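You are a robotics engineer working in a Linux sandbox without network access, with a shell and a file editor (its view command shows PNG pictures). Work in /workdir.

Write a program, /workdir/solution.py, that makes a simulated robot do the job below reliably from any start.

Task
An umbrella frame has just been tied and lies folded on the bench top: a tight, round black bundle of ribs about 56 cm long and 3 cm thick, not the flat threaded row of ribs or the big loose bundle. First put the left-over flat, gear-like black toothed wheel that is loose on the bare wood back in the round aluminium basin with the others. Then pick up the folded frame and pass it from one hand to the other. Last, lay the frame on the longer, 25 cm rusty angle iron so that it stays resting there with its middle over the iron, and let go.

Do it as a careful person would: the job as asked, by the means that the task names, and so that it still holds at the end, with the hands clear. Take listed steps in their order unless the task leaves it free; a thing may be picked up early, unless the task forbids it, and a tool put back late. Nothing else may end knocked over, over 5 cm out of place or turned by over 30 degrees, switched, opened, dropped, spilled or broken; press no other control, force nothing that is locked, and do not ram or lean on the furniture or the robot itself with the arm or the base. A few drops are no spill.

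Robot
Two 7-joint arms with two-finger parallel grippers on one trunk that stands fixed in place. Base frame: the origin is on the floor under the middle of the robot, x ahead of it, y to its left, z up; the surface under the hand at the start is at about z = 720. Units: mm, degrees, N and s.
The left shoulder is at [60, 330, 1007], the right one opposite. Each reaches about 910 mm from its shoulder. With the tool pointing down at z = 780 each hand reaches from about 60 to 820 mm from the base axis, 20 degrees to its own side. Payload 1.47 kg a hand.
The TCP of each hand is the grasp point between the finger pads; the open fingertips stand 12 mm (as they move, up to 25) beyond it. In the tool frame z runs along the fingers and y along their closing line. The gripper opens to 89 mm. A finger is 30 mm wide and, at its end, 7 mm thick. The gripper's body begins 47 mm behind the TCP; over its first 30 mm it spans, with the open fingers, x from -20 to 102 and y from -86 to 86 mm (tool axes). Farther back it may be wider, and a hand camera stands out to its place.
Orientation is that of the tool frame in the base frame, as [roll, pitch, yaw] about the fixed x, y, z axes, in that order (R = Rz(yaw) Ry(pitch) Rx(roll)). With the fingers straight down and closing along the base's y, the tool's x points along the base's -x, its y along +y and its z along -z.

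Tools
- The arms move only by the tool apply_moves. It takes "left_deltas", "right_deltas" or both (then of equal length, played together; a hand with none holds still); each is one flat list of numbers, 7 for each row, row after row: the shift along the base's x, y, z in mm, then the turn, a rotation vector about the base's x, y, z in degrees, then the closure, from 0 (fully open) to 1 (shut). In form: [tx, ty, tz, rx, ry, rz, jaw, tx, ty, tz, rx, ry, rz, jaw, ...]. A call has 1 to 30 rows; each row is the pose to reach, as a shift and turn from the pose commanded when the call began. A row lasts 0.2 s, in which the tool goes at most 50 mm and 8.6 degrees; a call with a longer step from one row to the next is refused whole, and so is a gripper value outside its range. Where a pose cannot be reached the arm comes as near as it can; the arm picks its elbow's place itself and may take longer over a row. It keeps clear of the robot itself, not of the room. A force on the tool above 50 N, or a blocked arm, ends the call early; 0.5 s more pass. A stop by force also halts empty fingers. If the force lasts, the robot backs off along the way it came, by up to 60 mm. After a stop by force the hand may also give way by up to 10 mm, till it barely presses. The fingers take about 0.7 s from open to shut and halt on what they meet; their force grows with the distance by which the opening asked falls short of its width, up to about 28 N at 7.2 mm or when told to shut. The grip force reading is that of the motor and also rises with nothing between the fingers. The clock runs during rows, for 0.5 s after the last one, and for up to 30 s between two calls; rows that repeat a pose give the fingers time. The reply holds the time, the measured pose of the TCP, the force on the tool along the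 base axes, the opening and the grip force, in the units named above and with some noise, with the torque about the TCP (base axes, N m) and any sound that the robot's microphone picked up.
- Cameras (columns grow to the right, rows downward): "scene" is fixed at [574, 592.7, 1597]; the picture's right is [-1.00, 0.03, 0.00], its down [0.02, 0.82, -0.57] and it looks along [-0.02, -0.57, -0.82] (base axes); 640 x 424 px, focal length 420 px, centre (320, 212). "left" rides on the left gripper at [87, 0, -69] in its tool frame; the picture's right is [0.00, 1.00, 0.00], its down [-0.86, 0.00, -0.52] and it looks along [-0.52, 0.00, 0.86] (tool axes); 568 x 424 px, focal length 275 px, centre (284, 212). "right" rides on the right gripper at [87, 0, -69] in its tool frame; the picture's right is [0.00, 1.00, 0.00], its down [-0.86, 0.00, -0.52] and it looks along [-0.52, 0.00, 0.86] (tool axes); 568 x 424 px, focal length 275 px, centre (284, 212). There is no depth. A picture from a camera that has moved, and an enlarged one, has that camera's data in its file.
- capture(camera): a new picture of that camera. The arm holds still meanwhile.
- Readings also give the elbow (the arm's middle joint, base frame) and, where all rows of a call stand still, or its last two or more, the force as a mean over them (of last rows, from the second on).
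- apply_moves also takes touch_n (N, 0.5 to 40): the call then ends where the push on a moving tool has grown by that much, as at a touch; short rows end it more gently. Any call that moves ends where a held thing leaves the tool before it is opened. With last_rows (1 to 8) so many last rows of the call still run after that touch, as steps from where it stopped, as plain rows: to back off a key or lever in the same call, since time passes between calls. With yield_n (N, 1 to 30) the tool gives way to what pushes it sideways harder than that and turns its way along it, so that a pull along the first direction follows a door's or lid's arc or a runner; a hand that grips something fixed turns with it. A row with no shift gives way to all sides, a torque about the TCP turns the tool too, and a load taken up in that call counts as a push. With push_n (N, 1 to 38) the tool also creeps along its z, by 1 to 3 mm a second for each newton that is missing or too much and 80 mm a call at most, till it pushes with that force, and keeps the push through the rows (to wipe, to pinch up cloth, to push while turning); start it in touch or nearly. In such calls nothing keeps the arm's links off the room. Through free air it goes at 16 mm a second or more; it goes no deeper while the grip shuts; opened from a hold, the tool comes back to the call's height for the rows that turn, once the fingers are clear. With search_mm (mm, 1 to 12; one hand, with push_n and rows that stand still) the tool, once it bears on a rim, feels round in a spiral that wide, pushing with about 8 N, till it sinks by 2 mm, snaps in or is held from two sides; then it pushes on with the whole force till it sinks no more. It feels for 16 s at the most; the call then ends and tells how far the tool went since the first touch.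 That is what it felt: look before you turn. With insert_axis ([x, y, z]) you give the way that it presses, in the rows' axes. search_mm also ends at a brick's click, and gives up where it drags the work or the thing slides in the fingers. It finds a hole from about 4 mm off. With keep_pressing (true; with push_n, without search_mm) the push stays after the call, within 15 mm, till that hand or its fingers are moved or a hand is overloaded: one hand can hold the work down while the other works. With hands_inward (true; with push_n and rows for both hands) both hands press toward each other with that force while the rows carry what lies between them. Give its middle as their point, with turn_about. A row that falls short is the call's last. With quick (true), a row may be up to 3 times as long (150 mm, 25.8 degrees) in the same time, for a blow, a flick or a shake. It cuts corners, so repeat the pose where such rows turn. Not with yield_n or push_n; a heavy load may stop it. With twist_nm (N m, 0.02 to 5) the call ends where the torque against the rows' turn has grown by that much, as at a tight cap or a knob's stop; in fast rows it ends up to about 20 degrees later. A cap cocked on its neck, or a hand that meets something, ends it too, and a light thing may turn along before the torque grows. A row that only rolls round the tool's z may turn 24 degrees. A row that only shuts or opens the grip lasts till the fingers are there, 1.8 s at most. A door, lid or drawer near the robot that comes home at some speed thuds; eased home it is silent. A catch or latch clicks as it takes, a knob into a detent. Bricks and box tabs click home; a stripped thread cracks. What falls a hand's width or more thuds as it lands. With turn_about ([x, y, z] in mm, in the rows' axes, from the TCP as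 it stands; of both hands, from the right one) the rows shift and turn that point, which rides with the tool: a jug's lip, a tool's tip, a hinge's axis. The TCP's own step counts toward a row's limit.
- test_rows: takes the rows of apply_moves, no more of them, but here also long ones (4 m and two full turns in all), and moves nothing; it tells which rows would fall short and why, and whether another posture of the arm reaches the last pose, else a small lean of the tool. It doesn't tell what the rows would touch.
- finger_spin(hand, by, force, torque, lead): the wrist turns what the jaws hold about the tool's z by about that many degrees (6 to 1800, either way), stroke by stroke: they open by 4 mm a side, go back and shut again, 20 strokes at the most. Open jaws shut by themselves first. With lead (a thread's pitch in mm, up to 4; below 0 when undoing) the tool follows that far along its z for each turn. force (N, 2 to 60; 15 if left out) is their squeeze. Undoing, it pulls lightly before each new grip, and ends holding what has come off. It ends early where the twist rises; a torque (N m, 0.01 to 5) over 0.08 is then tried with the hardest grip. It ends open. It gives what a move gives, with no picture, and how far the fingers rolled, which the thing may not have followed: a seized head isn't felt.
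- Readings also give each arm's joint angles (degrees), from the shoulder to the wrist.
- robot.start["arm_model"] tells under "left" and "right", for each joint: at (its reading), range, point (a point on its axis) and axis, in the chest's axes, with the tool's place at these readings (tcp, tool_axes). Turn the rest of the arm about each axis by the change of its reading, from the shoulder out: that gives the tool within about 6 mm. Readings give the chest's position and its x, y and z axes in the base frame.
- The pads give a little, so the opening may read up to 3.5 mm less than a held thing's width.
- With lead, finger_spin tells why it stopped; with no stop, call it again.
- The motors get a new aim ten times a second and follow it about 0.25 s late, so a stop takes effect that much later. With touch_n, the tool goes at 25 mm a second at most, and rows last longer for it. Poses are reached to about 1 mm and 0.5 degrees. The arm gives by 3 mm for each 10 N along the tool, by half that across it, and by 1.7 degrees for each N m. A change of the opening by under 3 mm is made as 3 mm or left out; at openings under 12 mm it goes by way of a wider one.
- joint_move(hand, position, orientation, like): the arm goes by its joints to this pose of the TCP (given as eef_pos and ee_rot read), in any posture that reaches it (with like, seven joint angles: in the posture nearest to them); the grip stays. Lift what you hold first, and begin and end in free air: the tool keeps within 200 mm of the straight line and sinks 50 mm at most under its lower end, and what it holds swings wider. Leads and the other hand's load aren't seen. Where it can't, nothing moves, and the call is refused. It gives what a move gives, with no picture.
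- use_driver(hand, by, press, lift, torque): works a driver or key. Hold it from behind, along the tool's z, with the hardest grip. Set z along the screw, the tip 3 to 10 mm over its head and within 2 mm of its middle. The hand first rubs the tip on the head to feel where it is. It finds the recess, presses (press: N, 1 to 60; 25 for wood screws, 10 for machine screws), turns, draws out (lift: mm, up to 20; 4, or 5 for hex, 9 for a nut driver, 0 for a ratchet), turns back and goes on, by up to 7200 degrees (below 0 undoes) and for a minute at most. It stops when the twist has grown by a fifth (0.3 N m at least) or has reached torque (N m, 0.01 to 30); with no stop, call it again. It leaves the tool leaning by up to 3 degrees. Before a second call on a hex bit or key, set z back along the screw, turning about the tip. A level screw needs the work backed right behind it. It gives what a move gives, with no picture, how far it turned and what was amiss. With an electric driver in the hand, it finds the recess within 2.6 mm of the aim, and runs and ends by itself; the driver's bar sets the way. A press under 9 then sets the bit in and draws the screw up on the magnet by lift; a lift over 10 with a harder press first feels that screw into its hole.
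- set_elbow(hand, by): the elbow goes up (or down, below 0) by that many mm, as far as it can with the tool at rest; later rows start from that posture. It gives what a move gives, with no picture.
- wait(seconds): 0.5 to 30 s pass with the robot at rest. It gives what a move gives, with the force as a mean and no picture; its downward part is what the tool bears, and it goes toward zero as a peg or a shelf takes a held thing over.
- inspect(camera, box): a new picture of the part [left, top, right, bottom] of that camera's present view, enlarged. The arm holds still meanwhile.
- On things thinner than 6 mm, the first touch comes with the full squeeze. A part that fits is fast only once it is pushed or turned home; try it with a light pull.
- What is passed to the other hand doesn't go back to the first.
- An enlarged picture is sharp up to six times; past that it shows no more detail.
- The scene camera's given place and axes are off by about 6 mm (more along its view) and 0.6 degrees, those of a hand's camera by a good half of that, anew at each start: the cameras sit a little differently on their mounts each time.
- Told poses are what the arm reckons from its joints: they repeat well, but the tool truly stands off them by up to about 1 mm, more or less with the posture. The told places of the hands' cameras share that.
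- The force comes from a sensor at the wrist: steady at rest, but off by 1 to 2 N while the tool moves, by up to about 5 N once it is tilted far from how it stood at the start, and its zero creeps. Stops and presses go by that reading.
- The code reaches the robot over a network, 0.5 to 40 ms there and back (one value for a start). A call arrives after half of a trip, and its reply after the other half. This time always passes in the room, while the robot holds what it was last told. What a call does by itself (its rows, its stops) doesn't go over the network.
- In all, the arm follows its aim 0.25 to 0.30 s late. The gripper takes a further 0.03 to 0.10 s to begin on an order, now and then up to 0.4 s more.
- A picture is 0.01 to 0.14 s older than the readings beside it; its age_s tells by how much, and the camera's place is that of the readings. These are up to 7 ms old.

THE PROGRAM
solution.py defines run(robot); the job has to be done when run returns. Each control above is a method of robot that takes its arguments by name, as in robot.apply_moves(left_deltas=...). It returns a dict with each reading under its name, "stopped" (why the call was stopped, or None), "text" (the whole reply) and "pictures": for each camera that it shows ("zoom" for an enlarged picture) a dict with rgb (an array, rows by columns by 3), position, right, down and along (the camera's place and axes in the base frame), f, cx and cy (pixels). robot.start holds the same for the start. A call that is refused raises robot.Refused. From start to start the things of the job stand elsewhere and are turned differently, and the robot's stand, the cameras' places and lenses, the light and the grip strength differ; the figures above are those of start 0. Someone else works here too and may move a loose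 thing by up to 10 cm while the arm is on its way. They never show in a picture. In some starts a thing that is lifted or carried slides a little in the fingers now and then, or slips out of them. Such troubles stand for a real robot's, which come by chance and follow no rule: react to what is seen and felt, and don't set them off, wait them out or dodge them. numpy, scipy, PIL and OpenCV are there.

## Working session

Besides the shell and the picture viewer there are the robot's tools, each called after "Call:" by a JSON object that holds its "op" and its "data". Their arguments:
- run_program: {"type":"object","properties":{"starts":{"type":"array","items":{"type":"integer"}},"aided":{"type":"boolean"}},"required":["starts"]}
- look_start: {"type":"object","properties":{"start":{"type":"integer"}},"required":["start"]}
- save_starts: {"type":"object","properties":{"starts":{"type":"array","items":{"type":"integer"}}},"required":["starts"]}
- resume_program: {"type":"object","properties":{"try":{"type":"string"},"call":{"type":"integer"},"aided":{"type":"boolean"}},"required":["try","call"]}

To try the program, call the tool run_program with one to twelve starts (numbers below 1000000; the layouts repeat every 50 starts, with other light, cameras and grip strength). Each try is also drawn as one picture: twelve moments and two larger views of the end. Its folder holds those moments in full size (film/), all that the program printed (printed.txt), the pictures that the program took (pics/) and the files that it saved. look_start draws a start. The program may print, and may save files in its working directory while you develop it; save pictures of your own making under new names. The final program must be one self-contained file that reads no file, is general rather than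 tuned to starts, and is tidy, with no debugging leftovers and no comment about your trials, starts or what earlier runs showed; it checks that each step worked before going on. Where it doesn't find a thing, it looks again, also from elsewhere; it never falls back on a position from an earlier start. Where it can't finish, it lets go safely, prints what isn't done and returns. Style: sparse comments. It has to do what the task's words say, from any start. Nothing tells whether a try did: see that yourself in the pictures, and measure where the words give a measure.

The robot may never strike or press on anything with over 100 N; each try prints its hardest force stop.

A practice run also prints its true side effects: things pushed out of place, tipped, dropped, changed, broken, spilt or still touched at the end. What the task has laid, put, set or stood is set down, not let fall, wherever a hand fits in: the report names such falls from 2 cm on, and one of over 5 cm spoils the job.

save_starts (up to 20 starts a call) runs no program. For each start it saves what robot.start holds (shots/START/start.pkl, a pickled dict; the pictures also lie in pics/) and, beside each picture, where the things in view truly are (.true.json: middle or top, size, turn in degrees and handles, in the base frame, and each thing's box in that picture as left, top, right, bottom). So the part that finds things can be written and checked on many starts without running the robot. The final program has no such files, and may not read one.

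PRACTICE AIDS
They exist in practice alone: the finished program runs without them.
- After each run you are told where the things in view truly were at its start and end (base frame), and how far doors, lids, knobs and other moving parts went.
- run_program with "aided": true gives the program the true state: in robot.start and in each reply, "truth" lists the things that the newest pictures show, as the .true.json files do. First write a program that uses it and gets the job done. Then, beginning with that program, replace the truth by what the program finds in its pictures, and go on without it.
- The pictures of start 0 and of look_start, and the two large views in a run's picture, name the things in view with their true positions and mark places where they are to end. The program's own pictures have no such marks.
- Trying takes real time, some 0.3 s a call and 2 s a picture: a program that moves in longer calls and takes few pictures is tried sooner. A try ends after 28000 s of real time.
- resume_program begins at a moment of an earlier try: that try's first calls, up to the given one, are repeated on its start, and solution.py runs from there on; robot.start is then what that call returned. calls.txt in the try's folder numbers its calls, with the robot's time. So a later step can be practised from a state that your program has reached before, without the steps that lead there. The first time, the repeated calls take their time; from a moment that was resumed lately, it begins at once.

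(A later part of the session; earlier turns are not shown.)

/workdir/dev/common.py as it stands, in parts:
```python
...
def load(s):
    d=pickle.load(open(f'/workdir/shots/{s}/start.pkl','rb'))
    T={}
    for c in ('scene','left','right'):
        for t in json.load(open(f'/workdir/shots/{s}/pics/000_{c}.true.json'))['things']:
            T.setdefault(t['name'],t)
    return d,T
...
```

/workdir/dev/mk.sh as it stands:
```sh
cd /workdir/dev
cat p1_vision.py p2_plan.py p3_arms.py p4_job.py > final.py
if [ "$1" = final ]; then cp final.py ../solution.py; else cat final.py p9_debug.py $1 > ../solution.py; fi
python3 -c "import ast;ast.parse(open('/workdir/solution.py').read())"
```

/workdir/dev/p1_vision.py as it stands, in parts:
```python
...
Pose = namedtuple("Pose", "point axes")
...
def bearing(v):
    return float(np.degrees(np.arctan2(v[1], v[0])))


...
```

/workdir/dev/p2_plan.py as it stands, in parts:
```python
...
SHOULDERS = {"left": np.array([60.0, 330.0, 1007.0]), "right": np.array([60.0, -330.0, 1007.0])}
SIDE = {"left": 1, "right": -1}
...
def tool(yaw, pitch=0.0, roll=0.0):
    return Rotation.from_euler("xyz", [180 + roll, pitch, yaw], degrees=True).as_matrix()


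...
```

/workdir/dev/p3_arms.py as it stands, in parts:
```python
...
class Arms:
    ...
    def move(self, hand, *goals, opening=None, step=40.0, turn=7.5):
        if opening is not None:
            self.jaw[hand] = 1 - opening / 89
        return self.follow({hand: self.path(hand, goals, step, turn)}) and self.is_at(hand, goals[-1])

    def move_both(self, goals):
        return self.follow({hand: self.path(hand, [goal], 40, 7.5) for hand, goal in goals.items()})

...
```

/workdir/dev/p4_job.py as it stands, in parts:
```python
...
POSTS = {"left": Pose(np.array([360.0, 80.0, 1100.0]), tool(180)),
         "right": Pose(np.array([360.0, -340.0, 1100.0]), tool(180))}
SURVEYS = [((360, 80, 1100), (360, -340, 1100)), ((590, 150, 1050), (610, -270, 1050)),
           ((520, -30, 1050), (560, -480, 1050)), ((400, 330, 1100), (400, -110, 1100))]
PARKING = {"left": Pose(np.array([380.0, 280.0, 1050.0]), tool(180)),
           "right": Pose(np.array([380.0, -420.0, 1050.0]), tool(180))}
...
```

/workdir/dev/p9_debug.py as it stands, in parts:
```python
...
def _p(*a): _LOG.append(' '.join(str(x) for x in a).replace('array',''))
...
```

```bash
cd /workdir; cat dev/p4_job.py dev/p9_debug.py
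```

```text
# ---------------------------------------------------------------- the job

TRAVEL, CARRY = BENCH + 150, BENCH + 115
HANDOVER = np.array([480.0, -150.0, BENCH + 105])
POSTS = {"left": Pose(np.array([360.0, 80.0, 1100.0]), tool(180)),
         "right": Pose(np.array([360.0, -340.0, 1100.0]), tool(180))}
SURVEYS = [((360, 80, 1100), (360, -340, 1100)), ((590, 150, 1050), (610, -270, 1050)),
           ((520, -30, 1050), (560, -480, 1050)), ((400, 330, 1100), (400, -110, 1100))]
PARKING = {"left": Pose(np.array([380.0, 280.0, 1050.0]), tool(180)),
           "right": Pose(np.array([380.0, -420.0, 1050.0]), tool(180))}


class Job:
    def __init__(self, robot):
        self.arms = Arms(robot)
        self.bench = Bench()
        self.wheel = None
        self.grip = None
        self.todo = ["the wheel is not in the basin", "the frame is not passed over", "the frame is not on the iron"]

    # Looking about

    def clear_up(self, hand):
        here = self.arms.pose(hand)
        if here.point[2] < TRAVEL:
            self.arms.move(hand, raised(here, TRAVEL - here.point[2]))

    def survey(self, wanted):
        """Looks over the bench from more and more places until wanted() holds."""
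        arms, bench, views = self.arms, self.bench, []
        for hand in SIDE:
            self.clear_up(hand)
            arms.jaw[hand] = 0.0
        for number, places in enumerate(SURVEYS):
            arms.move_both({hand: Pose(np.array(place, float), tool(180)) for hand, place in zip(SIDE, places)})
            views += [arms.look(hand) for hand in SIDE]
            if number == 0:
                continue
            basin = find_basin(views)
            bench.basin = bench.basin if basin is None else basin
            bench.iron = find_iron(views) or bench.iron
            bench.frame = self.locate_frame(views)
            if bench.basin is None:
                continue
            wheels = [wheel for view in views for wheel in find_wheels(view, bench.basin, bench.frame)]
            score, wheel = max(wheels, key=lambda found: found[0], default=(0, None))
            self.wheel = wheel if score > 0.75 else None
            bench.chart(views, self.wheel)
            if wanted():
                return True
        return False

    @staticmethod
    def locate_frame(views):
        score, guess = search_frame(views)
        fit = fit_frame(views, guess, on_bench) if score > 0.3 else None
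        return fit[0] if fit and fit[1] else None

    def park(self, hand):
        self.clear_up(hand)
        self.arms.move(hand, PARKING[hand])

    def hover(self, hand, pose, by, opening=None, height=TRAVEL):
        return self.arms.move(hand, *self.arms.route(hand, raised(pose, by), height), opening=opening)

    # The wheel

    def holds_wheel(self, hand):
        return 7 < self.arms.width(hand) < 30

    def return_wheel(self):
        bench = self.bench
        if not self.survey(lambda: self.wheel is not None and bench.frame and bench.iron) and self.wheel is None:
            raise Failure("no loose wheel or no basin in sight")
        for _ in range(5):
            costs = {hand: sum(min(option[0] for option in options)
                               for options in (wheel_grasps(bench, hand, self.wheel), basin_poses(bench, hand)))
                     for hand in SIDE}
            hand = min(costs, key=costs.get)
            self.park(OTHER[hand])
            taken = self.take_wheel(hand)
            placed = taken and self.set_wheel_down(hand)
            self.survey(lambda: bench.frame and (placed or self.wheel is not None))
            if taken and self.wheel is None:
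                return
            if self.wheel is None:
                raise Failure("the wheel is out of sight")
        raise Failure("the wheel could not be moved")

    def sight_wheel(self, hand):
        """Looks for the wheel under the hand, then from higher up."""
        for lift in (0, 110):
            if lift:
                self.arms.move(hand, raised(self.arms.pose(hand), lift))
            view = self.arms.look(hand)
            found = find_wheels(view, self.bench.basin, self.bench.frame, around(self.wheel, 170), 1.0)
            if found and found[0][0] > 0.7:
                self.wheel = found[0][1]
                self.bench.chart([view], self.wheel)
                return True
        return False

    def take_wheel(self, hand):
        arms = self.arms
        for _ in range(6):
            aim = self.wheel
            option = arms.choose(hand, wheel_grasps(self.bench, hand, aim), TRAVEL)
            if option is None:
                return False
            pose = option[1]
            self.hover(hand, pose, 45, WHEEL_OPENING)
            if not self.sight_wheel(hand):
                return False
            if flat_distance(aim, self.wheel) > 14 or not arms.is_at(hand, raised(pose, 45)):
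                continue
            pose = Pose(pose.point + self.wheel - aim, pose.axes)
            arms.move(hand, raised(pose, 20))
            arms.feel(hand, pose, 4)
            if arms.pose(hand).point[2] < pose.point[2] + 4:
                arms.set_fingers(hand, 0)
            arms.move(hand, raised(pose, 45), step=15)
            if arms.jaw[hand] == 1 and self.holds_wheel(hand):
                return True
        return False

    def set_wheel_down(self, hand):
        arms, bench = self.arms, self.bench
        for _ in range(3):
            option = arms.choose(hand, basin_poses(bench, hand), CARRY)
            if option is None:
                break
            pose = option[1]
            self.hover(hand, pose, 45, height=CARRY)
            if not self.holds_wheel(hand):
                return False
            basin = find_basin([arms.look(hand)])
            if basin is not None and flat_distance(basin, bench.basin) > 25:
                bench.basin = basin
            elif arms.is_at(hand, raised(pose, 45)):
                arms.feel(hand, raised(pose, -PILE_H), 2, step=3)
                held = self.holds_wheel(hand)
                arms.set_fingers(hand, 34)
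                self.clear_up(hand)
                return held
        raise Failure("the basin is out of reach")

    # The frame

    def holds_frame(self, hand):
        return self.arms.jaw[hand] == 1 and 20 < self.arms.width(hand) < 32

    def take_frame(self, hand, passing):
        arms, bench = self.arms, self.bench
        watcher = OTHER[hand]
        arms.move(watcher, POSTS[watcher] if passing else PARKING[watcher])
        for _ in range(5):
            option = arms.choose(hand, frame_grasps(bench, hand, passing), TRAVEL)
            if option is None:
                return False
            pose, aim = option[1], bench.frame
            self.hover(hand, pose, 45, FRAME_OPENING)
            views = [arms.look(hand), arms.look(watcher)]
            fit = fit_frame(views, aim, lambda rod: same_height(rod, aim), leeway=130)
            if fit is None:
                return False
            bench.frame = fit[0]
            before, now = to_tool(aim, pose), to_tool(bench.frame, pose)
            if np.linalg.norm(now.middle - before.middle) > 15 or now.axis @ before.axis < 0.995:
                continue
            near = fit_frame(views[:1], bench.frame, lambda rod: same_height(rod, aim), leeway=24)
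            now = to_tool(near[0], pose) if near else now
            beside = now.middle[1] - now.middle[0] * now.axis[1] / now.axis[0]
            turned = Rotation.from_rotvec([0, 0, np.arctan(now.axis[1] / now.axis[0])]).as_matrix()
            pose = Pose(pose.point + beside * pose.axes[:, 1], pose.axes @ turned)
            arms.move(hand, raised(pose, 30))
            arms.feel(hand, pose, 4)
            if arms.pose(hand).point[2] < pose.point[2] + 4:
                arms.set_fingers(hand, 0)
            if self.holds_frame(hand):
                grip = to_tool(bench.frame, arms.pose(hand))
                self.grip = Rod(grip.middle * [1, 0, 1], unit(grip.axis * [1, 0, 1]))
                return True
            arms.set_fingers(hand, FRAME_OPENING)
            arms.move(hand, raised(pose, 45))
        return False

    def measure_grip(self, hand, view):
        """Updates how the frame lies in the hand from another camera's picture."""
        pose, grip = self.arms.pose(hand), self.grip
        pinch = grip.middle - grip.middle[0] / grip.axis[0] * grip.axis

        def between_pads(rod):
            held = to_tool(rod, pose)
            at_pads = held.middle - held.middle[0] / held.axis[0] * held.axis
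            return [at_pads[1] / 2, held.axis[1] * 100, (at_pads[2] - pinch[2]) / 4]

        fit = fit_frame([view], from_tool(grip, pose), between_pads, leeway=90)
        if fit:
            held = to_tool(fit[0], pose)
            axis = unit(held.axis * [1, 0, 1])
            at_pads = held.middle - held.middle[0] / held.axis[0] * held.axis
            offset = (held.middle if fit[1] else grip.middle) @ axis
            self.grip = Rod(at_pads * [1, 0, 1] + (offset - at_pads @ axis) * axis, axis)
        return bool(fit and fit[1])

    def carry(self, hand, rod, roll=0.0):
        """Takes the held frame to rod, swinging it level about its middle, out over the open bench."""
        arms = self.arms
        now = from_tool(self.grip, arms.pose(hand))
        goals = [holding_pose(self.grip, rod, roll)]
        if flat_distance(now.middle, rod.middle) > 20 or arms.turn_to(hand, goals[0]) > 10:
            height = HANDOVER[2]
            goals[:0] = [raised(arms.pose(hand), max(height - now.middle[2], 0)),
                         raised(goals[0], max(height - rod.middle[2], 0))]
            if arms.turn_to(hand, goals[-1]) > 30:
                spot = np.array([520.0, np.clip(rod.middle[1], -250, 250), height])
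                goals[1:1] = [holding_pose(self.grip, Rod(spot, heading(bearing(axis)))) for axis in (now.axis, rod.axis)]
        return arms.move(hand, *goals, step=25, turn=6) and self.holds_frame(hand)

    def pass_frame(self, giver):
        arms, taker = self.arms, OTHER[giver]
        toward = np.array([0.0, SIDE[taker], 0.0])
        for _ in range(3):
            self.carry(giver, Rod(HANDOVER, toward))
            arms.move(taker, POSTS[taker])
            if not self.holds_frame(giver):
                return False
            self.measure_grip(giver, arms.look(taker))
            rod = from_tool(self.grip, arms.pose(giver))
            offset = max(GRIP_OFFSET, 2 * GRIP_OFFSET + self.grip.middle[0])
            pose = gripping_pose(Rod(rod.middle, -rod.axis), offset)
            aside = Pose(pose.point + 120 * toward + 110 * UP, pose.axes)
            if arms.move(taker, aside, raised(pose, 50), opening=FRAME_OPENING + 12):
                arms.feel(taker, pose, 3, step=5)
                if arms.is_at(taker, pose):
                    arms.set_fingers(taker, 0)
            if self.holds_frame(taker):
                self.grip = to_tool(rod, arms.pose(taker))
                self.grip = Rod(self.grip.middle * [1, 0, 1], unit(self.grip.axis * [1, 0, 1]))
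                arms.set_fingers(giver, FRAME_OPENING + 12)
                here = arms.pose(giver)
                arms.move(giver, raised(here, 60), Pose(here.point - 150 * toward + 200 * UP, here.axes))
                return True
            arms.set_fingers(taker, FRAME_OPENING + 12)
            arms.move(taker, raised(pose, 50), aside)
        return False

    def watch(self, watcher, rod, hand_at):
        """Takes the free hand to where it sees the frame from the side, well away from the working arm."""
        arms, options = self.arms, []
        shoulder = SHOULDERS[OTHER[watcher]]
        arm = Rod((shoulder + hand_at) / 2, hand_at - shoulder)
        for x in range(300, 700, 50):
            for y in range(-300, 301, 50):
                point = np.array([x, y, 1080.0])
                sight = rod.middle - point
                if rod_distance(point, arm, flat_distance(shoulder, hand_at) / 2) < 300:
                    continue
                if (y - hand_at[1]) * SIDE[watcher] < 100:
                    continue
                for swing in (-25, 0, 25):
                    pose = Pose(point, tool(bearing(-sight) + swing, np.clip(-elevation(sight) - 62, -20, 5) * -1))
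                    aslant = abs(np.cross(unit(rod.axis[:2] @ np.eye(2, 3)), sight)[2])
                    cost = strain(watcher, pose) + np.linalg.norm(sight) / 100 - min(aslant, 330) / 60 + abs(swing) / 25
                    options.append((cost, pose))
        option = arms.choose(watcher, options, TRAVEL)
        return option is not None and arms.move(watcher, option[1], opening=89)

    def lay_frame(self, hand):
        arms, bench, watcher = self.arms, self.bench, OTHER[hand]
        self.park(watcher)
        for _ in range(4):
            option = arms.choose(hand, lay_options(bench, hand, self.grip), CARRY)
            if option is None:
                raise Failure("the iron is out of reach")
            _, pose, spot, sign, roll = option
            aim, rest = bench.iron, resting_rod(bench.iron, *spot)
            self.carry(hand, Rod(rest.middle + 35 * UP, sign * rest.axis), roll)
            if not self.holds_frame(hand):
                return False
            self.watch(watcher, rest, pose.point)
            views = [arms.look(watcher), arms.look(hand)]
            self.measure_grip(hand, views[0])
            iron = find_iron(views, aim.middle)
            if iron is not None:
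                bench.iron = Rod(iron.middle, iron.axis * np.sign(iron.axis @ aim.axis))
            if flat_distance(bench.iron.middle, aim.middle) > 20 or bench.iron.axis @ aim.axis < 0.99:
                self.park(watcher)
                continue
            rest = resting_rod(bench.iron, *spot)
            pose = holding_pose(self.grip, Rod(rest.middle, sign * rest.axis), roll)
            if not (arms.move(hand, raised(pose, 18), step=15, turn=3) and self.holds_frame(hand)):
                if not self.holds_frame(hand):
                    return False
                continue
            arms.feel(hand, raised(pose, -12), 2.5, step=2)
            arms.set_fingers(hand, 40)
            here = arms.pose(hand)
            arms.move(hand, Pose(here.point - 45 * here.axes[:, 2], here.axes), step=12)
            bench.frame = rest
            return True
        return False

    def run(self):
        arms, bench = self.arms, self.bench
        self.return_wheel()
        self.todo.pop(0)
        if not (bench.frame and bench.iron):
            raise Failure("no frame or no iron in sight")
        taker = min(SIDE, key=lambda hand: flat_distance(SHOULDERS[hand], bench.iron.middle))
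        giver = OTHER[taker]
        if not (self.take_frame(giver, True) and self.pass_frame(giver)):
            raise Failure("pass")
        self.todo.pop(0)
        if not self.lay_frame(taker):
            raise Failure("lay")
        self.clear_up(taker)
        self.survey(lambda: True)
        self.todo.pop(0)


def same_height(rod, known):
    sign = np.sign(rod.axis @ known.axis)
    return [(rod.middle[2] - known.middle[2] + end * (sign * rod.axis[2] - known.axis[2])) / 2
            for end in (-FRAME_HALF, FRAME_HALF)]


def run(robot):
    job = Job(robot)
    try:
        job.run()
    except Failure as failure:
        print(f"Stopped, {failure}: {'; '.join(job.todo)}.")


# ---- debugging wrapper (dev only)
import functools, traceback, sys
np.set_printoptions(precision=1, suppress=True, linewidth=200)
_T={}; _LOG=[]
def _p(*a): _LOG.append(' '.join(str(x) for x in a).replace('array',''))
def _tf():
    t=_T.get('folded umbrella frame')
    return t and (t['centre'],t['yaw'],t['tilt'],t['foot_top_z'])
def _fmt(v):
    if isinstance(v,Rod): return 'Rod(%s y%.1f e%.1f)'%(v.middle,bearing(v.axis),elevation(v.axis))
    if isinstance(v,Pose): return 'Pose(%s %s)'%(v.point,Rotation.from_matrix(v.axes).as_euler('xyz',degrees=True).round())
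    if isinstance(v,(tuple,list)): return '('+' '.join(_fmt(x) for x in v)+')'
    if isinstance(v,float): return '%.2f'%v
    if isinstance(v,View): return 'view'
    if callable(v): return 'fn'
    return str(v)
class _Spy:
    def __init__(s,r): s._r=r; s.start=r.start; s.Refused=r.Refused; s.n=0; s.clock=0
    def __getattr__(s,name):
        f=getattr(s._r,name)
        def call(**kw):
            s.n+=1
            try: r=f(**kw)
            except s.Refused as e: _p('   REFUSED',name,e); raise
            s.clock=r.get('clock',s.clock)
            if name=='capture':
                for t in r.get('truth',[]): _T[t['name']]=t
            if r.get('stopped'): _p('   #%d stop'%s.n,r['stopped'][:110].replace('the force on the tool changed by as much as was asked; the commanded pose now lies on the row','touch'),r.get('left_eef_pos'),r.get('right_eef_pos'),r.get('left_grip_width'),r.get('right_grip_width'))
            for k in r:
                if 'short' in k or 'sound' in k or 'heard' in k: _p('   #%d'%s.n,name,k,str(r[k])[:150])
            return r
        return call
def _trace(cls,name,extra=None):
    f=getattr(cls,name)
    @functools.wraps(f)
    def g(self,*a,**k):
        r=f(self,*a,**k)
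        _p('#%d t%.0f'%(_S.n,_S.clock),name,_fmt([x for x in a if not isinstance(x,list)]),'->',_fmt(r),extra(self,*a) if extra else '')
        return r
    setattr(cls,name,g)
_trace(Arms,'choose'); _trace(Arms,'set_fingers')
_trace(Job,'survey',lambda j,*a:_fmt(('wheel',j.wheel,'basin',j.bench.basin,'frame',j.bench.frame,'iron',j.bench.iron,'front',j.bench.front)))
_trace(Job,'sight_wheel',lambda j,*a:(j.wheel,_T.get('fallen notch',{}).get('centre')))
for _n in ('take_wheel','set_wheel_down','pass_frame','lay_frame'): _trace(Job,_n)
_trace(Job,'take_frame',lambda j,*a:_fmt((j.bench.frame,j.grip,_tf())))
_trace(Job,'measure_grip',lambda j,h,*a:_fmt((j.grip,from_tool(j.grip,j.arms.pose(h)),_tf())))
for _n in ('check_frame',):
    if hasattr(Job,_n): _trace(Job,_n,lambda j,*a:_fmt((j.bench.frame,j.bench.iron,_tf())))
_run=run
def run(robot):
    global _S
    _S=_Spy(robot)
    try: _run(_S)
    except Exception: _p(traceback.format_exc()); print(traceback.format_exc()[-600:])
    f,i,w,b=(_T.get(n) for n in ('folded umbrella frame','angle iron rest','fallen notch','aluminium basin'))
    if f and i:
        d=np.array(f['centre'])-i['centre']
        m='END across %.1f along %.1f z %.0f skew %.0f tilt %s'%(d@heading(i['yaw']+90),d@heading(i['yaw']),f['centre'][2],wrap(2*(f['yaw']-i['yaw']-90))/2,f['tilt'])+(' wheel r %.0f z %.0f'%(flat_distance(w['centre'],b['centre']),w['centre'][2]) if w and b else '')
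        _p(m); print(m)
    open('log.txt','w').write('\n'.join(_LOG)+'\n')
```

```bash
cd /workdir; sh dev/mk.sh; wc -l solution.py
```

```text
1079 solution.py
```

Call:
{"op": "run_program", "data": {"starts": [0,4], "aided": true}}

```text
start 0: the program ran to its end; ended at 18 s after 26 calls; force stops 0; side effects: fallen notch0 is still touched; picture: runs/007_start0/film.png
truly, at the start (base frame, mm): fallen notch middle [771.0, -120.0, 726.0], turned -131.0 degrees; aluminium basin middle [650.0, 248.0, 750.0], turned -90.0 degrees; folded umbrella frame middle [490.0, -170.0, 733.0], turned -90.0 degrees; angle iron rest middle [675.0, -266.0, 734.0], turned 137.0 degrees; threaded umbrella rib middle [372.0, 171.0, 722.0], turned 95.0 degrees; threaded umbrella rib middle [368.0, 170.0, 722.0], turned 95.0 degrees; threaded umbrella rib middle [377.0, 171.0, 722.0], turned 95.0 degrees; threaded umbrella rib middle [363.0, 170.0, 722.0], turned 95.0 degrees; threaded umbrella rib middle [382.0, 171.0, 722.0], turned 95.0 degrees; threaded umbrella rib middle [358.0, 169.0, 722.0], turned 95.0 degrees; threaded umbrella rib middle [387.0, 172.0, 722.0], turned 95.0 degrees; threaded umbrella rib middle [353.0, 169.0, 722.0], turned 95.0 degrees; stretcher middle [360.0, 314.0, 724.0], turned to -0.0 degrees (shut 0.0, open 165.0); stretcher middle [355.0, 314.0, 724.0], turned to -0.0 degrees (shut 0.0, open 165.0); stretcher middle [365.0, 315.0, 724.0], turned to -0.0 degrees (shut 0.0, open 165.0); stretcher middle [350.0, 313.0, 724.0], turned to -0.0 degrees (shut 0.0, open 165.0)
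truly, at the end (base frame, mm): fallen notch middle [771.0, -119.0, 772.0], turned -131.0 degrees; aluminium basin middle [650.0, 248.0, 750.0], turned -90.0 degrees; folded umbrella frame middle [490.0, -170.0, 733.0], turned -90.0 degrees; angle iron rest middle [675.0, -266.0, 734.0], turned 137.0 degrees; microfibre cloth middle [982.0, -282.0, 723.0], its own corners [[883.0, -179.0, 725.0], [878.0, -376.0, 723.0], [1076.0, -382.0, 723.0], [1081.0, -185.0, 724.0]], 100% lying open; stretcher middle [375.0, 315.0, 724.0], turned to -0.0 degrees (shut 0.0, open 165.0); stretcher middle [370.0, 315.0, 724.0], turned to -0.0 degrees (shut 0.0, open 165.0); stretcher middle [365.0, 315.0, 724.0], turned to -0.0 degrees (shut 0.0, open 165.0); stretcher middle [360.0, 314.0, 724.0], turned to -0.0 degrees (shut 0.0, open 165.0); stretcher middle [355.0, 314.0, 724.0], turned to -0.0 degrees (shut 0.0, open 165.0); stretcher middle [350.0, 313.0, 724.0], turned to -0.0 degrees (shut 0.0, open 165.0); stretcher middle [346.0, 313.0, 724.0], turned to -0.0 degrees (shut 0.0, open 165.0); stretcher middle [341.0, 313.0, 724.0], turned to -0.0 degrees (shut 0.0, open 165.0); handle of the yellow long-shanked nippers middle [445.0, 331.0, 725.0], turned to 15.0 degrees (shut 0.0, open 15.0); yellow long-shanked nippers middle [475.0, 326.0, 725.0], turned -107.0 degrees; threaded umbrella rib middle [387.0, 172.0, 722.0], turned 95.0 degrees
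truly, parts that move: stretcher turns from 0 (shut) to 165 (open) degrees: -0 at the start, -0 to -0 on the way, -0 at the end; stretcher turns from 0 (shut) to 165 (open) degrees: -0 at the start, -0 to -0 on the way, -0 at the end; stretcher turns from 0 (shut) to 165 (open) degrees: -0 at the start, -0 to -0 on the way, -0 at the end; stretcher turns from 0 (shut) to 165 (open) degrees: -0 at the start, -0 to -0 on the way, -0 at the end; stretcher turns from 0 (shut) to 165 (open) degrees: -0 at the start, -0 to -0 on the way, -0 at the end; stretcher turns from 0 (shut) to 165 (open) degrees: -0 at the start, -0 to -0 on the way, -0 at the end; handle of the yellow long-shanked nippers turns from 0 (shut) to 15 (open) degrees: 15 at the start, 15 to 15 on the way, 15 at the end; stretcher turns from 0 (shut) to 165 (open) degrees: -0 at the start, -0 to -0 on the way, -0 at the end
Stopped, the basin is out of reach: the wheel is not in the basin; the frame is not passed over; the frame is not on the iron.
END across 56.0 along 200.8 z 733 skew 43 tilt 0 wheel r 387 z 726

start 4: the program ran to its end; ended at 117 s after 75 calls; force stops 0; side effects: none; picture: runs/007_start4/film.png
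truly, at the start (base frame, mm): fallen notch middle [587.0, -14.0, 726.0], turned 177.0 degrees; aluminium basin middle [600.0, 248.0, 750.0], turned -90.0 degrees; folded umbrella frame middle [440.0, -170.0, 733.0], turned -90.0 degrees; angle iron rest middle [662.0, -274.0, 734.0], turned 160.0 degrees; threaded umbrella rib middle [337.0, 172.0, 722.0], turned 95.0 degrees; threaded umbrella rib middle [332.0, 171.0, 722.0], turned 95.0 degrees; threaded umbrella rib middle [327.0, 171.0, 722.0], turned 95.0 degrees; threaded umbrella rib middle [322.0, 171.0, 722.0], turned 95.0 degrees; threaded umbrella rib middle [318.0, 170.0, 722.0], turned 95.0 degrees; threaded umbrella rib middle [313.0, 170.0, 722.0], turned 95.0 degrees; threaded umbrella rib middle [308.0, 169.0, 722.0], turned 95.0 degrees; threaded umbrella rib middle [303.0, 169.0, 722.0], turned 95.0 degrees; stretcher middle [325.0, 315.0, 724.0], turned to -0.0 degrees (shut 0.0, open 165.0); stretcher middle [320.0, 315.0, 724.0], turned to -0.0 degrees (shut 0.0, open 165.0); yellow long-shanked nippers middle [425.0, 326.0, 725.0], turned -107.0 degrees; stretcher middle [315.0, 315.0, 724.0], turned to -0.0 degrees (shut 0.0, open 165.0)
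truly, at the end (base frame, mm): fallen notch middle [596.0, 247.0, 779.0], turned -166.0 degrees; aluminium basin middle [600.0, 248.0, 750.0], turned -90.0 degrees; folded umbrella frame middle [659.0, -281.0, 760.0], turned -111.0 degrees; angle iron rest middle [662.0, -274.0, 734.0], turned 160.0 degrees; yellow long-shanked nippers middle [425.0, 326.0, 725.0], turned -107.0 degrees; threaded umbrella rib middle [337.0, 172.0, 722.0], turned 95.0 degrees; threaded umbrella rib middle [332.0, 171.0, 722.0], turned 95.0 degrees; handle of the yellow long-shanked nippers middle [395.0, 331.0, 725.0], turned to 15.0 degrees (shut 0.0, open 15.0); threaded umbrella rib middle [327.0, 171.0, 722.0], turned 95.0 degrees; threaded umbrella rib middle [322.0, 171.0, 722.0], turned 95.0 degrees; threaded umbrella rib middle [318.0, 170.0, 722.0], turned 95.0 degrees; threaded umbrella rib middle [313.0, 170.0, 722.0], turned 95.0 degrees; threaded umbrella rib middle [308.0, 169.0, 722.0], turned 95.0 degrees; threaded umbrella rib middle [303.0, 169.0, 722.0], turned 95.0 degrees
truly, parts that move: stretcher turns from 0 (shut) to 165 (open) degrees: -0 at the start, -0 to -0 on the way, -0 at the end; stretcher turns from 0 (shut) to 165 (open) degrees: -0 at the start, -0 to -0 on the way, -0 at the end; stretcher turns from 0 (shut) to 165 (open) degrees: -0 at the start, -0 to -0 on the way, -0 at the end; stretcher turns from 0 (shut) to 165 (open) degrees: -0 at the start, -0 to -0 on the way, -0 at the end; handle of the yellow long-shanked nippers turns from 0 (shut) to 15 (open) degrees: 15 at the start, 15 to 15 on the way, 15 at the end; stretcher turns from 0 (shut) to 165 (open) degrees: -0 at the start, -0 to -0 on the way, -0 at the end; spare end of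 the tie wire of the set turns from -130 (shut) to 130 (open) degrees: 0 at the start, 0 to 0 on the way, -0 at the end; spare end of the tie wire of the set turns from -130 (shut) to 130 (open) degrees: 0 at the start, 0 to 0 on the way, 0 at the end
END across 7.6 along 0.4 z 760 skew -1 tilt 6 wheel r 4 z 779
```

```bash
cd /workdir; cat runs/007_start0/log.txt; echo; cat runs/007_start4/log.txt
```

```text
#6 t4 survey (fn) -> True (wheel [ 768.6 -111.8  726.5] basin [648. 248. 780.] frame Rod([ 493.4 -167.2  732.9] y89.7 e0.0) iron Rod([ 678.4 -262.8  748. ] y137.5 e0.0) front 308.00)
#8 t8 choose (right 870.00) -> (1.36 Pose([ 762.  -110.6  750.1] [180.  16. 170.])) 
#10 t12 sight_wheel (right) -> True (([ 774.4, -120.9,  726.5]), [771.0, -120.0, 726.0])
#13 t16 set_fingers (right 0) -> 23.50 
#14 t18 take_wheel (right) -> True 
   #15 test_rows right hand would fall short row 4, 5, 6, 7 (row 4: joint 1 at its end (1 is at the shoulder); short by 83.0 mm and 7.0 degrees; another posture of the arm reaches the last pose)
   #16 test_rows right hand would fall short row 4, 5, 6, 7, 8, 9 (row 4: joint 1 at its end (1 is at the shoulder); short by 84.0 mm and 29.0 degrees; another posture of the arm reaches the last
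   #17 test_rows right hand would fall short row 4, 5, 6, 7, 8, 9 (row 4: joint 1 at its end (1 is at the shoulder); short by 81.0 mm and 25.0 degrees; another posture of the arm reaches the last
   #18 test_rows right hand would fall short row 4, 5, 6, 7, 8, 9, 10 (row 4: joint 1 at its end (1 is at the shoulder); short by 58.0 mm and 22.0 degrees; another posture of the arm reaches the 
   #19 test_rows right hand would fall short row 4, 5, 6, 7 (row 4: joint 1 at its end (1 is at the shoulder); short by 97.0 mm and 5.0 degrees; another posture of the arm reaches the last pose)
   #20 test_rows right hand would fall short row 4, 5, 6, 7, 8, 9, 10 (row 4: joint 1 at its end (1 is at the shoulder); short by 60.0 mm and 23.0 degrees; another posture of the arm reaches the 
   #21 test_rows right hand would fall short row 4, 5, 6, 7, 8, 9 (row 4: joint 1 at its end (1 is at the shoulder); short by 80.0 mm and 23.0 degrees; another posture of the arm reaches the last
   #22 test_rows right hand would fall short row 4, 5, 6, 7, 8, 9, 10 (row 4: joint 1 at its end (1 is at the shoulder); short by 62.0 mm and 26.0 degrees; another posture of the arm reaches the 
   #23 test_rows right hand would fall short row 4, 5, 6, 7, 8, 9 (row 4: joint 1 at its end (1 is at the shoulder); short by 77.0 mm and 21.0 degrees; another posture of the arm reaches the last
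   #24 test_rows right hand would fall short row 4, 5, 6, 7 (row 4: joint 1 at its end (1 is at the shoulder); short by 68.0 mm and 4.0 degrees; another posture of the arm reaches the last pose)
   #25 test_rows right hand would fall short row 3, 4, 5, 6, 7, 8, 9 (row 3: joint 1 at its end (1 is at the shoulder); short by 6.0 mm and 2.0 degrees; another posture of the arm reaches the las
   #26 test_rows right hand would fall short row 4, 5, 6, 7, 8, 9, 10 (row 4: joint 1 at its end (1 is at the shoulder); short by 64.0 mm and 28.0 degrees; another posture of the arm reaches the 
#26 t18 choose (right 835.00) -> None 
END across 56.0 along 200.8 z 733 skew 43 tilt 0 wheel r 387 z 726

#6 t4 survey (fn) -> True (wheel [588.8 -10.6 726.5] basin [596. 248. 780.] frame Rod([ 439.5 -167.6  733.2] y89.9 e0.0) iron Rod([ 662.3 -272.9  748. ] y160.9 e0.0) front 256.00)
#9 t17 choose (left 870.00) -> (0.00 Pose([588.8 -10.6 746.9] [180.   0. 180.])) 
#11 t21 sight_wheel (left) -> True (([590.1, -21.4, 726.5]), [588.0, -28.0, 727.0])
#14 t25 set_fingers (left 0) -> 0.00 
#16 t27 choose (left 870.00) -> (0.00 Pose([590.1 -21.4 746.9] [180.   0. 180.])) 
#18 t28 sight_wheel (left) -> True (([592.9, -92.3, 726.5]), [592.0, -93.0, 726.0])
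#19 t28 choose (left 870.00) -> (0.04 Pose([592.9 -92.3 746.9] [180.   0. 180.])) 
#21 t31 sight_wheel (left) -> True (([594.6, -93.2, 726.5]), [592.0, -93.0, 726.0])
#24 t35 set_fingers (left 0) -> 23.90 
#25 t36 take_wheel (left) -> True 
#26 t36 choose (left 835.00) -> (0.01 Pose([596.  248.  783.9] [ 180.    0. -160.])) 
   #29 stop stopped in row 14 (left hand): the force on the tool changed by as much as was asked; the commanded pose now l [596.2, 248.3, 796.4] [380.1, -419.3, 1050.0] 23.9 88.7
#30 t45 set_fingers (left 34) -> 33.60 
#31 t46 set_wheel_down (left) -> True 
#38 t52 survey (fn) -> True (wheel None basin [596. 248. 780.] frame Rod([ 439.1 -168.   733. ] y89.8 e0.0) iron Rod([ 662.5 -273.1  748. ] y160.8 e0.0) front 252.00)
#40 t56 choose (left 870.00) -> (0.00 Pose([439.3 -98.  747.4] [-180.   -0.   90.])) 
#47 t71 set_fingers (left 0) -> 26.00 
#47 t71 take_frame (left True) -> True (Rod([ 440.8 -173.7  732.6] y89.9 e-0.0) Rod([-75.8  -0.   14.8] y-180.0 e-0.1) ((440.00 -170.00 733.00) -90.00 0 (720.00 746.00)))
#50 t74 measure_grip (left view) -> True (Rod([-70.2   0.   14. ] y180.0 e0.4) Rod([ 479.4 -144.1  825.8] y-90.1 e-0.5) ((479.00 -146.00 826.00) -90.00 0 (812.00 839.00)))
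#53 t83 set_fingers (right 0) -> 25.60 
#54 t84 set_fingers (left 60.00) -> 60.00 
#55 t87 pass_frame (left) -> True 
#58 t95 choose (right 835.00) -> (0.05 Pose([ 636.4 -348.3  760.2] [ 180.    6. -109.]) (0 0 -1) 1 0) 
#60 t100 choose (left 870.00) -> (0.77 Pose([ 350.    0. 1080.] [180.  20. 163.])) 
#63 t102 measure_grip (right view) -> True (Rod([-68.9   0.    9.5] y180.0 e0.4) Rod([ 659.3 -282.1  793.2] y70.9 e5.7) ((659.00 -284.00 795.00) -109.00 5 (755.00 834.00)))
   #65 stop stopped in row 12 (right hand): the force on the tool changed by as much as was asked; the commanded pose now  [350.3, 0.3, 1080.6] [634.4, -343.8, 760.6] 88.7 25.6
#66 t109 set_fingers (right 40) -> 40.10 
#67 t110 lay_frame (right) -> True 
#75 t118 survey (fn) -> True (wheel None basin [596. 248. 780.] frame Rod([317.4 179.9 732.6] y95.1 e-0.0) iron Rod([ 662.7 -272.5  748. ] y160.5 e0.0) front 252.00)
END across 7.6 along 0.4 z 760 skew -1 tilt 6 wheel r 4 z 779
```

View /workdir/runs/007_start4/film.png

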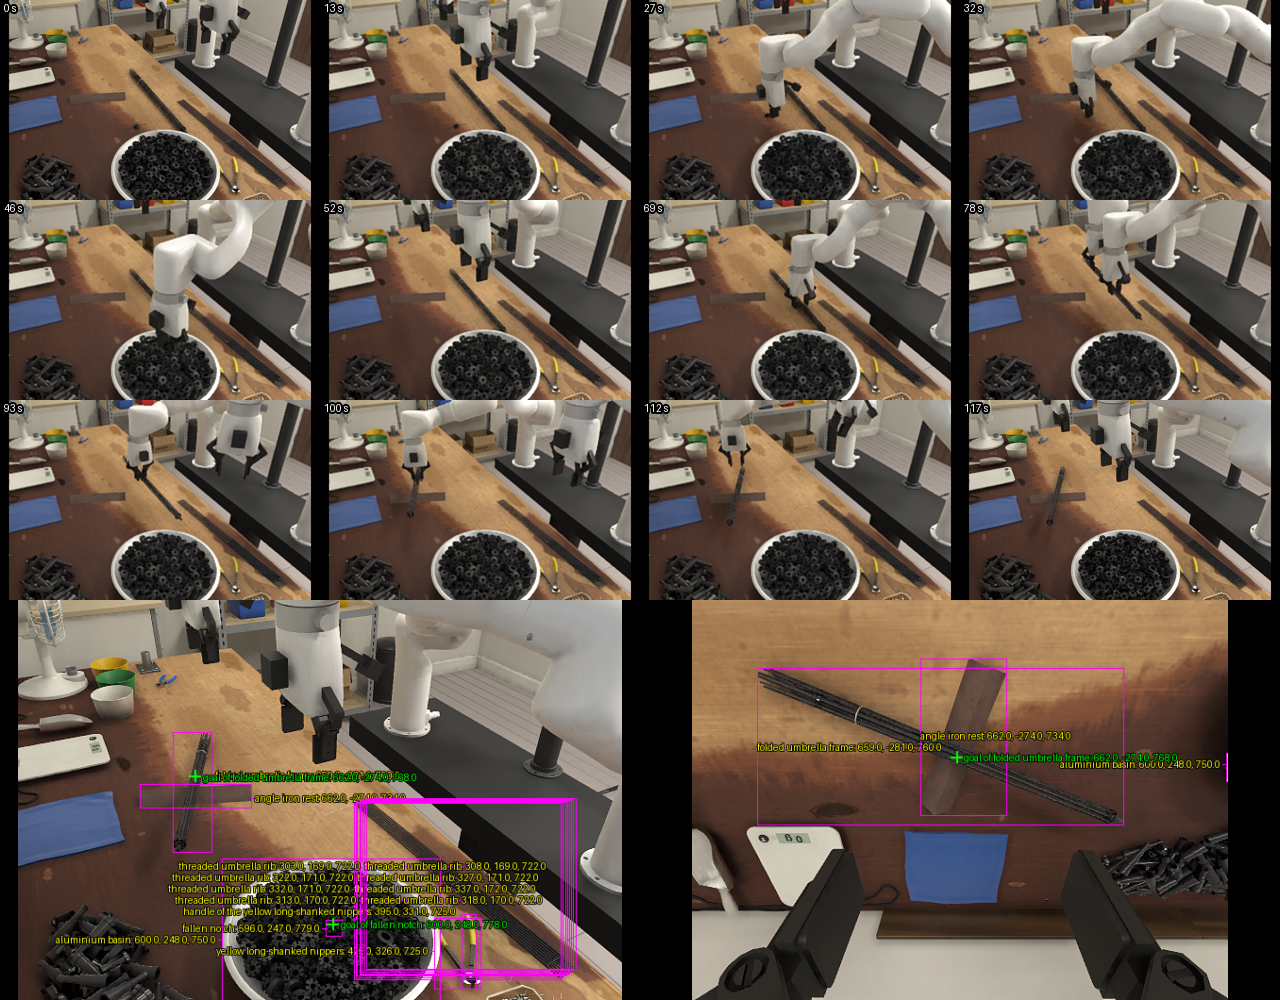

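```bash
cd /workdir; cat dev/common.py; python3 -c "
import pickle,numpy as np
np.set_printoptions(precision=2,suppress=True)
for s in (0,):
    st=pickle.load(open(f'shots/{s}/start.pkl','rb'))
    for h in ('left','right'):
        m=st['arm_model'][h]
        print(h, m.keys() if isinstance(m,dict) else len(m))
        print(m)
    print([k for k in st])
for s in range(0,30,3):
    st=pickle.load(open(f'shots/{s}/start.pkl','rb'))
    print(s,st['left_joint angles'],st['right_joint angles'],st['chest position'])
"; cat runs/007_start0/calls.txt | head -30 | cut -c1-220
```

```text
import pickle, json, numpy as np, cv2, glob, os
def load(s):
    d=pickle.load(open(f'/workdir/shots/{s}/start.pkl','rb'))
    T={}
    for c in ('scene','left','right'):
        for t in json.load(open(f'/workdir/shots/{s}/pics/000_{c}.true.json'))['things']:
            T.setdefault(t['name'],t)
    return d,T
def starts(): return sorted(int(os.path.basename(p)) for p in glob.glob('/workdir/shots/*'))
def save(name,rgb): cv2.imwrite(f'/workdir/dev/{name}.png',np.ascontiguousarray(rgb[...,::-1]))
def grid(ims,n):
    h=max(i.shape[0] for i in ims); w=max(i.shape[1] for i in ims)
    rows=(len(ims)+n-1)//n
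    out=np.zeros((rows*h,n*w,3),np.uint8)
    for k,i in enumerate(ims):
        if i.ndim==2: i=np.dstack([i]*3)
        out[k//n*h:k//n*h+i.shape[0],k%n*w:k%n*w+i.shape[1]]=i
    return out
def rd(p): return cv2.imread(p)[...,::-1]
def cam(p):
    c=json.load(open(p[:-4]+'.json'))
    for k in ('position','right','down','along'): c[k]=np.array(c[k])
    c['rgb']=np.ascontiguousarray(rd(p)); return c
def project(c,P):
    d=np.asarray(P,float)-c['position']; z=d@c['along']
    return np.stack([c['cx']+c['f']*(d@c['right'])/z, c['cy']+c['f']*(d@c['down'])/z],-1),z
def ortho(c,z,x0=200,x1=1150,y0=-750,y1=550,res=2):
    X,Y=np.meshgrid(np.arange(x0,x1,res),np.arange(y0,y1,res),indexing='ij')
    uv,d=project(c,np.dstack([X,Y,np.full(X.shape,z)]))
    uv=(uv-.5).astype(np.float32); uv[d<1]=-9
    return cv2.remap(c['rgb'],uv[...,0],uv[...,1],cv2.INTER_LINEAR)
left dict_keys(['at', 'range', 'point', 'axis', 'slides', 'tcp', 'tool_axes'])
{'at': [43.52, -17.15, -6.76, 113.94, -2.08, 83.1, -142.6], 'range': [[-175.0, 175.0], [-116.0, 118.0], [-175.0, 175.0], [-3.0, 181.0], [-175.0, 175.0], [-95.0, 178.0], [-175.0, 175.0]], 'point': [[60.0, 330.0, 0.0], [60.0, 330.0, 0.0], [-2.6, 389.5, 280.0], [37.7, 359.7, 295.3], [317.3, 150.1, 331.1], [317.3, 150.1, 331.1], [377.8, 104.2, 234.1]], 'axis': [[0.0, 0.0, -1.0], [0.6886, 0.7252, 0.0], [0.2138, -0.203, -0.9555], [0.6022, 0.7976, -0.0347], [-0.7897, 0.6016, 0.1201], [0.6061, 0.7954, 0.0013], [-0.0008, -0.001, 1.0]], 'slides': [False, False, False, False, False, False, False], 'tcp': [377.9, 104.3, 84.3], 'tool_axes': [[-1.0, -0.0016, -0.0008], [-0.0016, 1.0, 0.001], [0.0008, 0.001, -1.0]]}
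right dict_keys(['at', 'range', 'point', 'axis', 'slides', 'tcp', 'tool_axes'])
{'at': [82.11, -30.04, -48.74, 121.35, -22.51, 80.28, -138.39], 'range': [[-175.0, 175.0], [-116.0, 118.0], [-175.0, 175.0], [-3.0, 181.0], [-175.0, 175.0], [-95.0, 178.0], [-175.0, 175.0]], 'point': [[60.0, -330.0, 0.0], [60.0, -330.0, 0.0], [39.9, -475.3, 253.6], [83.1, -451.0, 271.0], [364.7, -241.6, 283.9], [364.7, -241.6, 283.9], [421.7, -191.4, 186.9]], 'axis': [[0.0, 0.0, 1.0], [-0.9905, 0.1373, 0.0], [-0.0687, -0.4959, 0.8657], [-0.5638, 0.7352, 0.3763], [0.7386, 0.6528, -0.1685], [-0.6624, 0.7492, -0.0012], [0.0011, -0.0006, -1.0]], 'slides': [False, False, False, False, False, False, False], 'tcp': [421.9, -191.5, 37.1], 'tool_axes': [[-1.0, 0.0023, -0.0011], [0.0023, 1.0, -0.0006], [0.0011, -0.0006, -1.0]]}
['stopped', 'text', 'clock', 'left_eef_pos', 'left_ee_rot', 'left_wrist_force', 'left_wrist_torque', 'left_grip_width', 'left_gripper_force', 'left_joint angles', 'left_elbow', 'right_eef_pos', 'right_ee_rot', 'right_wrist_force', 'right_wrist_torque', 'right_grip_width', 'right_gripper_force', 'right_joint angles', 'right_elbow', 'chest position', 'chest axes', 'pictures', 'arm_model']
0 [43.5, -17.1, -6.8, 113.9, -2.1, 83.1, -142.6] [82.1, -30.0, -48.7, 121.4, -22.5, 80.3, -138.4] [0.1, 0.2, 1007.0]
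3 [48.7, -9.7, -19.8, 115.8, -3.4, 73.4, -149.8] [75.9, -40.4, -41.3, 119.5, -25.4, 92.9, -139.3] [-0.1, -0.1, 1006.9]
6 [12.2, 3.9, 18.8, 106.4, -1.3, 69.9, -148.6] [-59.2, -21.6, 48.1, 120.3, 16.8, 75.2, 162.4] [0.1, 0.0, 1007.1]
9 [27.1, -6.9, 1.6, 113.5, 0.2, 73.5, -151.3] [96.2, -40.8, -56.2, 108.9, -33.0, 95.8, -136.0] [0.1, -0.0, 1006.8]
12 [39.8, -13.2, -13.6, 120.8, -3.5, 72.2, -152.7] [79.9, -31.8, -48.3, 125.3, -23.7, 78.1, -138.6] [-0.0, 0.0, 1007.0]
15 [37.4, -21.0, -14.9, 118.0, -5.3, 82.4, -155.8] [83.6, -17.0, -52.2, 122.9, -14.3, 68.2, -142.2] [-0.0, -0.2, 1007.0]
18 [70.3, -31.0, -53.2, 125.8, -25.3, 75.4, -151.9] [38.1, -6.7, -9.1, 118.2, -1.1, 68.5, -150.6] [0.1, 0.0, 1006.9]
21 [27.4, -4.3, 3.0, 114.6, 0.2, 69.6, -149.7] [71.5, -23.5, -59.2, 119.0, -20.8, 74.5, -159.7] [0.3, 0.2, 1007.0]
24 [27.6, -4.5, 2.8, 112.0, 0.2, 72.5, -149.6] [74.4, -43.3, -40.6, 122.0, -26.6, 93.1, -139.2] [0.0, 0.0, 1007.1]
27 [37.4, -11.3, 1.5, 108.3, 0.4, 82.9, -141.3] [79.0, -35.2, -47.1, 125.5, -25.4, 81.1, -138.0] [-0.1, -0.1, 1007.0]
1 1.8 s apply_moves
2 1.8 s capture
3 1.9 s capture
4 4.0 s apply_moves
5 4.0 s capture
6 4.1 s capture
7 8.5 s apply_moves
8 8.6 s test_rows
9 12.2 s apply_moves
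10 12.2 s capture
11 13.2 s apply_moves
12 15.2 s apply_moves
13 16.5 s apply_moves
14 18.2 s apply_moves
15 18.2 s test_rows
16 18.3 s test_rows
17 18.3 s test_rows
18 18.3 s test_rows
19 18.3 s test_rows
20 18.3 s test_rows
21 18.3 s test_rows
22 18.4 s test_rows
23 18.4 s test_rows
24 18.4 s test_rows
25 18.4 s test_rows
26 18.4 s test_rows
```

```bash
cd /workdir; cat > dev/e_post.py <<'EOF'


def _run(robot):
    arms = Arms(robot)
    def show(tag):
        _p(tag, arms.state['clock'], np.array(arms.state['left_joint angles']).round(), np.array(arms.state['right_joint angles']).round(), arms.state['left_eef_pos'], arms.state['right_eef_pos'])
    show('start')
    for hand in SIDE:
        pose = POSTS[hand]
        az = bearing(pose.point - SHOULDERS[hand])
        like = [-SIDE[hand]*az, 0, 0, 110, 0, 70, -150]
        try:
            r = robot.joint_move(hand=hand, position=[float(v) for v in pose.point], orientation=[180, 0, 180], like=like)
            arms.state.update(r); _p(r['text'][:300])
        except robot.Refused as e:
            _p('refused', e)
        show('jm')
    for places in SURVEYS[1:2]:
        arms.move_both({hand: Pose(np.array(place, float), tool(180)) for hand, place in zip(SIDE, places)})
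        show('survey')
    arms.move('left', PARKING['left']); show('park')
    arms.move('left', Pose(np.array([300,520,1050.]), tool(180))); show('park')
    for P in [Pose(np.array([762,-110,800.]), tool(170,16)), Pose(np.array([590,190,860.]), tool(170,16)), Pose(np.array([480,-220,830.]), tool(270)), Pose(np.array([330,-300,830.]), tool(90)),
              Pose(np.array([700,-400,830.]), tool(20)), Pose(np.array([330,-100,830.]), tool(200)), POSTS['right'], Pose(np.array([590,190,860.]), tool(170,16)),POSTS['right'],Pose(np.array([700,-400,830.]), tool(20))]:
        ok = arms.move('right', P); show(str(ok))
EOF
sh dev/mk.sh e_post.py
```

```text
(no output)
```

Call:
{"op": "run_program", "data": {"starts": [0]}}

```text
start 0: the program ran to its end; ended at 63 s after 17 calls; force stops 0; side effects: none; picture: runs/008_start0/film.png
truly, at the start (base frame, mm): fallen notch middle [771.0, -120.0, 726.0], turned -131.0 degrees; aluminium basin middle [650.0, 248.0, 750.0], turned -90.0 degrees; folded umbrella frame middle [490.0, -170.0, 733.0], turned -90.0 degrees; angle iron rest middle [675.0, -266.0, 734.0], turned 137.0 degrees; threaded umbrella rib middle [372.0, 171.0, 722.0], turned 95.0 degrees; threaded umbrella rib middle [368.0, 170.0, 722.0], turned 95.0 degrees; threaded umbrella rib middle [377.0, 171.0, 722.0], turned 95.0 degrees; threaded umbrella rib middle [363.0, 170.0, 722.0], turned 95.0 degrees; threaded umbrella rib middle [382.0, 171.0, 722.0], turned 95.0 degrees; threaded umbrella rib middle [358.0, 169.0, 722.0], turned 95.0 degrees; threaded umbrella rib middle [387.0, 172.0, 722.0], turned 95.0 degrees; threaded umbrella rib middle [353.0, 169.0, 722.0], turned 95.0 degrees; stretcher middle [360.0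, 314.0, 724.0], turned to -0.0 degrees (shut 0.0, open 165.0); stretcher middle [355.0, 314.0, 724.0], turned to -0.0 degrees (shut 0.0, open 165.0); stretcher middle [365.0, 315.0, 724.0], turned to -0.0 degrees (shut 0.0, open 165.0); stretcher middle [350.0, 313.0, 724.0], turned to -0.0 degrees (shut 0.0, open 165.0)
truly, at the end (base frame, mm): fallen notch middle [771.0, -120.0, 726.0], turned -131.0 degrees; aluminium basin middle [650.0, 248.0, 750.0], turned -90.0 degrees; folded umbrella frame middle [490.0, -170.0, 733.0], turned -90.0 degrees; angle iron rest middle [675.0, -266.0, 734.0], turned 137.0 degrees; microfibre cloth middle [982.0, -282.0, 723.0], its own corners [[883.0, -179.0, 725.0], [878.0, -376.0, 723.0], [1076.0, -382.0, 723.0], [1081.0, -185.0, 724.0]], 100% lying open; parts scale middle [970.0, -580.0, 729.0], turned -90.0 degrees; clear rivet box middle [474.0, 464.0, 732.0], turned -98.0 degrees; stretcher middle [341.0, 313.0, 724.0], turned to -0.0 degrees (shut 0.0, open 165.0); stretcher middle [346.0, 313.0, 724.0], turned to -0.0 degrees (shut 0.0, open 165.0); stretcher middle [350.0, 313.0, 724.0], turned to -0.0 degrees (shut 0.0, open 165.0); stretcher middle [355.0, 314.0, 724.0], turned to -0.0 degrees (shut 0.0, open 165.0); stretcher middle [360.0, 314.0, 724.0], turned to -0.0 degrees (shut 0.0, open 165.0); stretcher middle [365.0, 315.0, 724.0], turned to -0.0 degrees (shut 0.0, open 165.0); stretcher middle [370.0, 315.0, 724.0], turned to -0.0 degrees (shut 0.0, open 165.0); stretcher middle [375.0, 315.0, 724.0], turned to -0.0 degrees (shut 0.0, open 165.0); handle of the yellow long-shanked nippers middle [445.0, 331.0, 725.0], turned to 15.0 degrees (shut 0.0, open 15.0)
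truly, parts that move: stretcher turns from 0 (shut) to 165 (open) degrees: -0 at the start, -0 to -0 on the way, -0 at the end; stretcher turns from 0 (shut) to 165 (open) degrees: -0 at the start, -0 to -0 on the way, -0 at the end; stretcher turns from 0 (shut) to 165 (open) degrees: -0 at the start, -0 to -0 on the way, -0 at the end; stretcher turns from 0 (shut) to 165 (open) degrees: -0 at the start, -0 to -0 on the way, -0 at the end; stretcher turns from 0 (shut) to 165 (open) degrees: -0 at the start, -0 to -0 on the way, -0 at the end; stretcher turns from 0 (shut) to 165 (open) degrees: -0 at the start, -0 to -0 on the way, -0 at the end; handle of the yellow long-shanked nippers turns from 0 (shut) to 15 (open) degrees: 15 at the start, 15 to 15 on the way, 15 at the end; stretcher turns from 0 (shut) to 165 (open) degrees: -0 at the start, -0 to -0 on the way, -0 at the end
```

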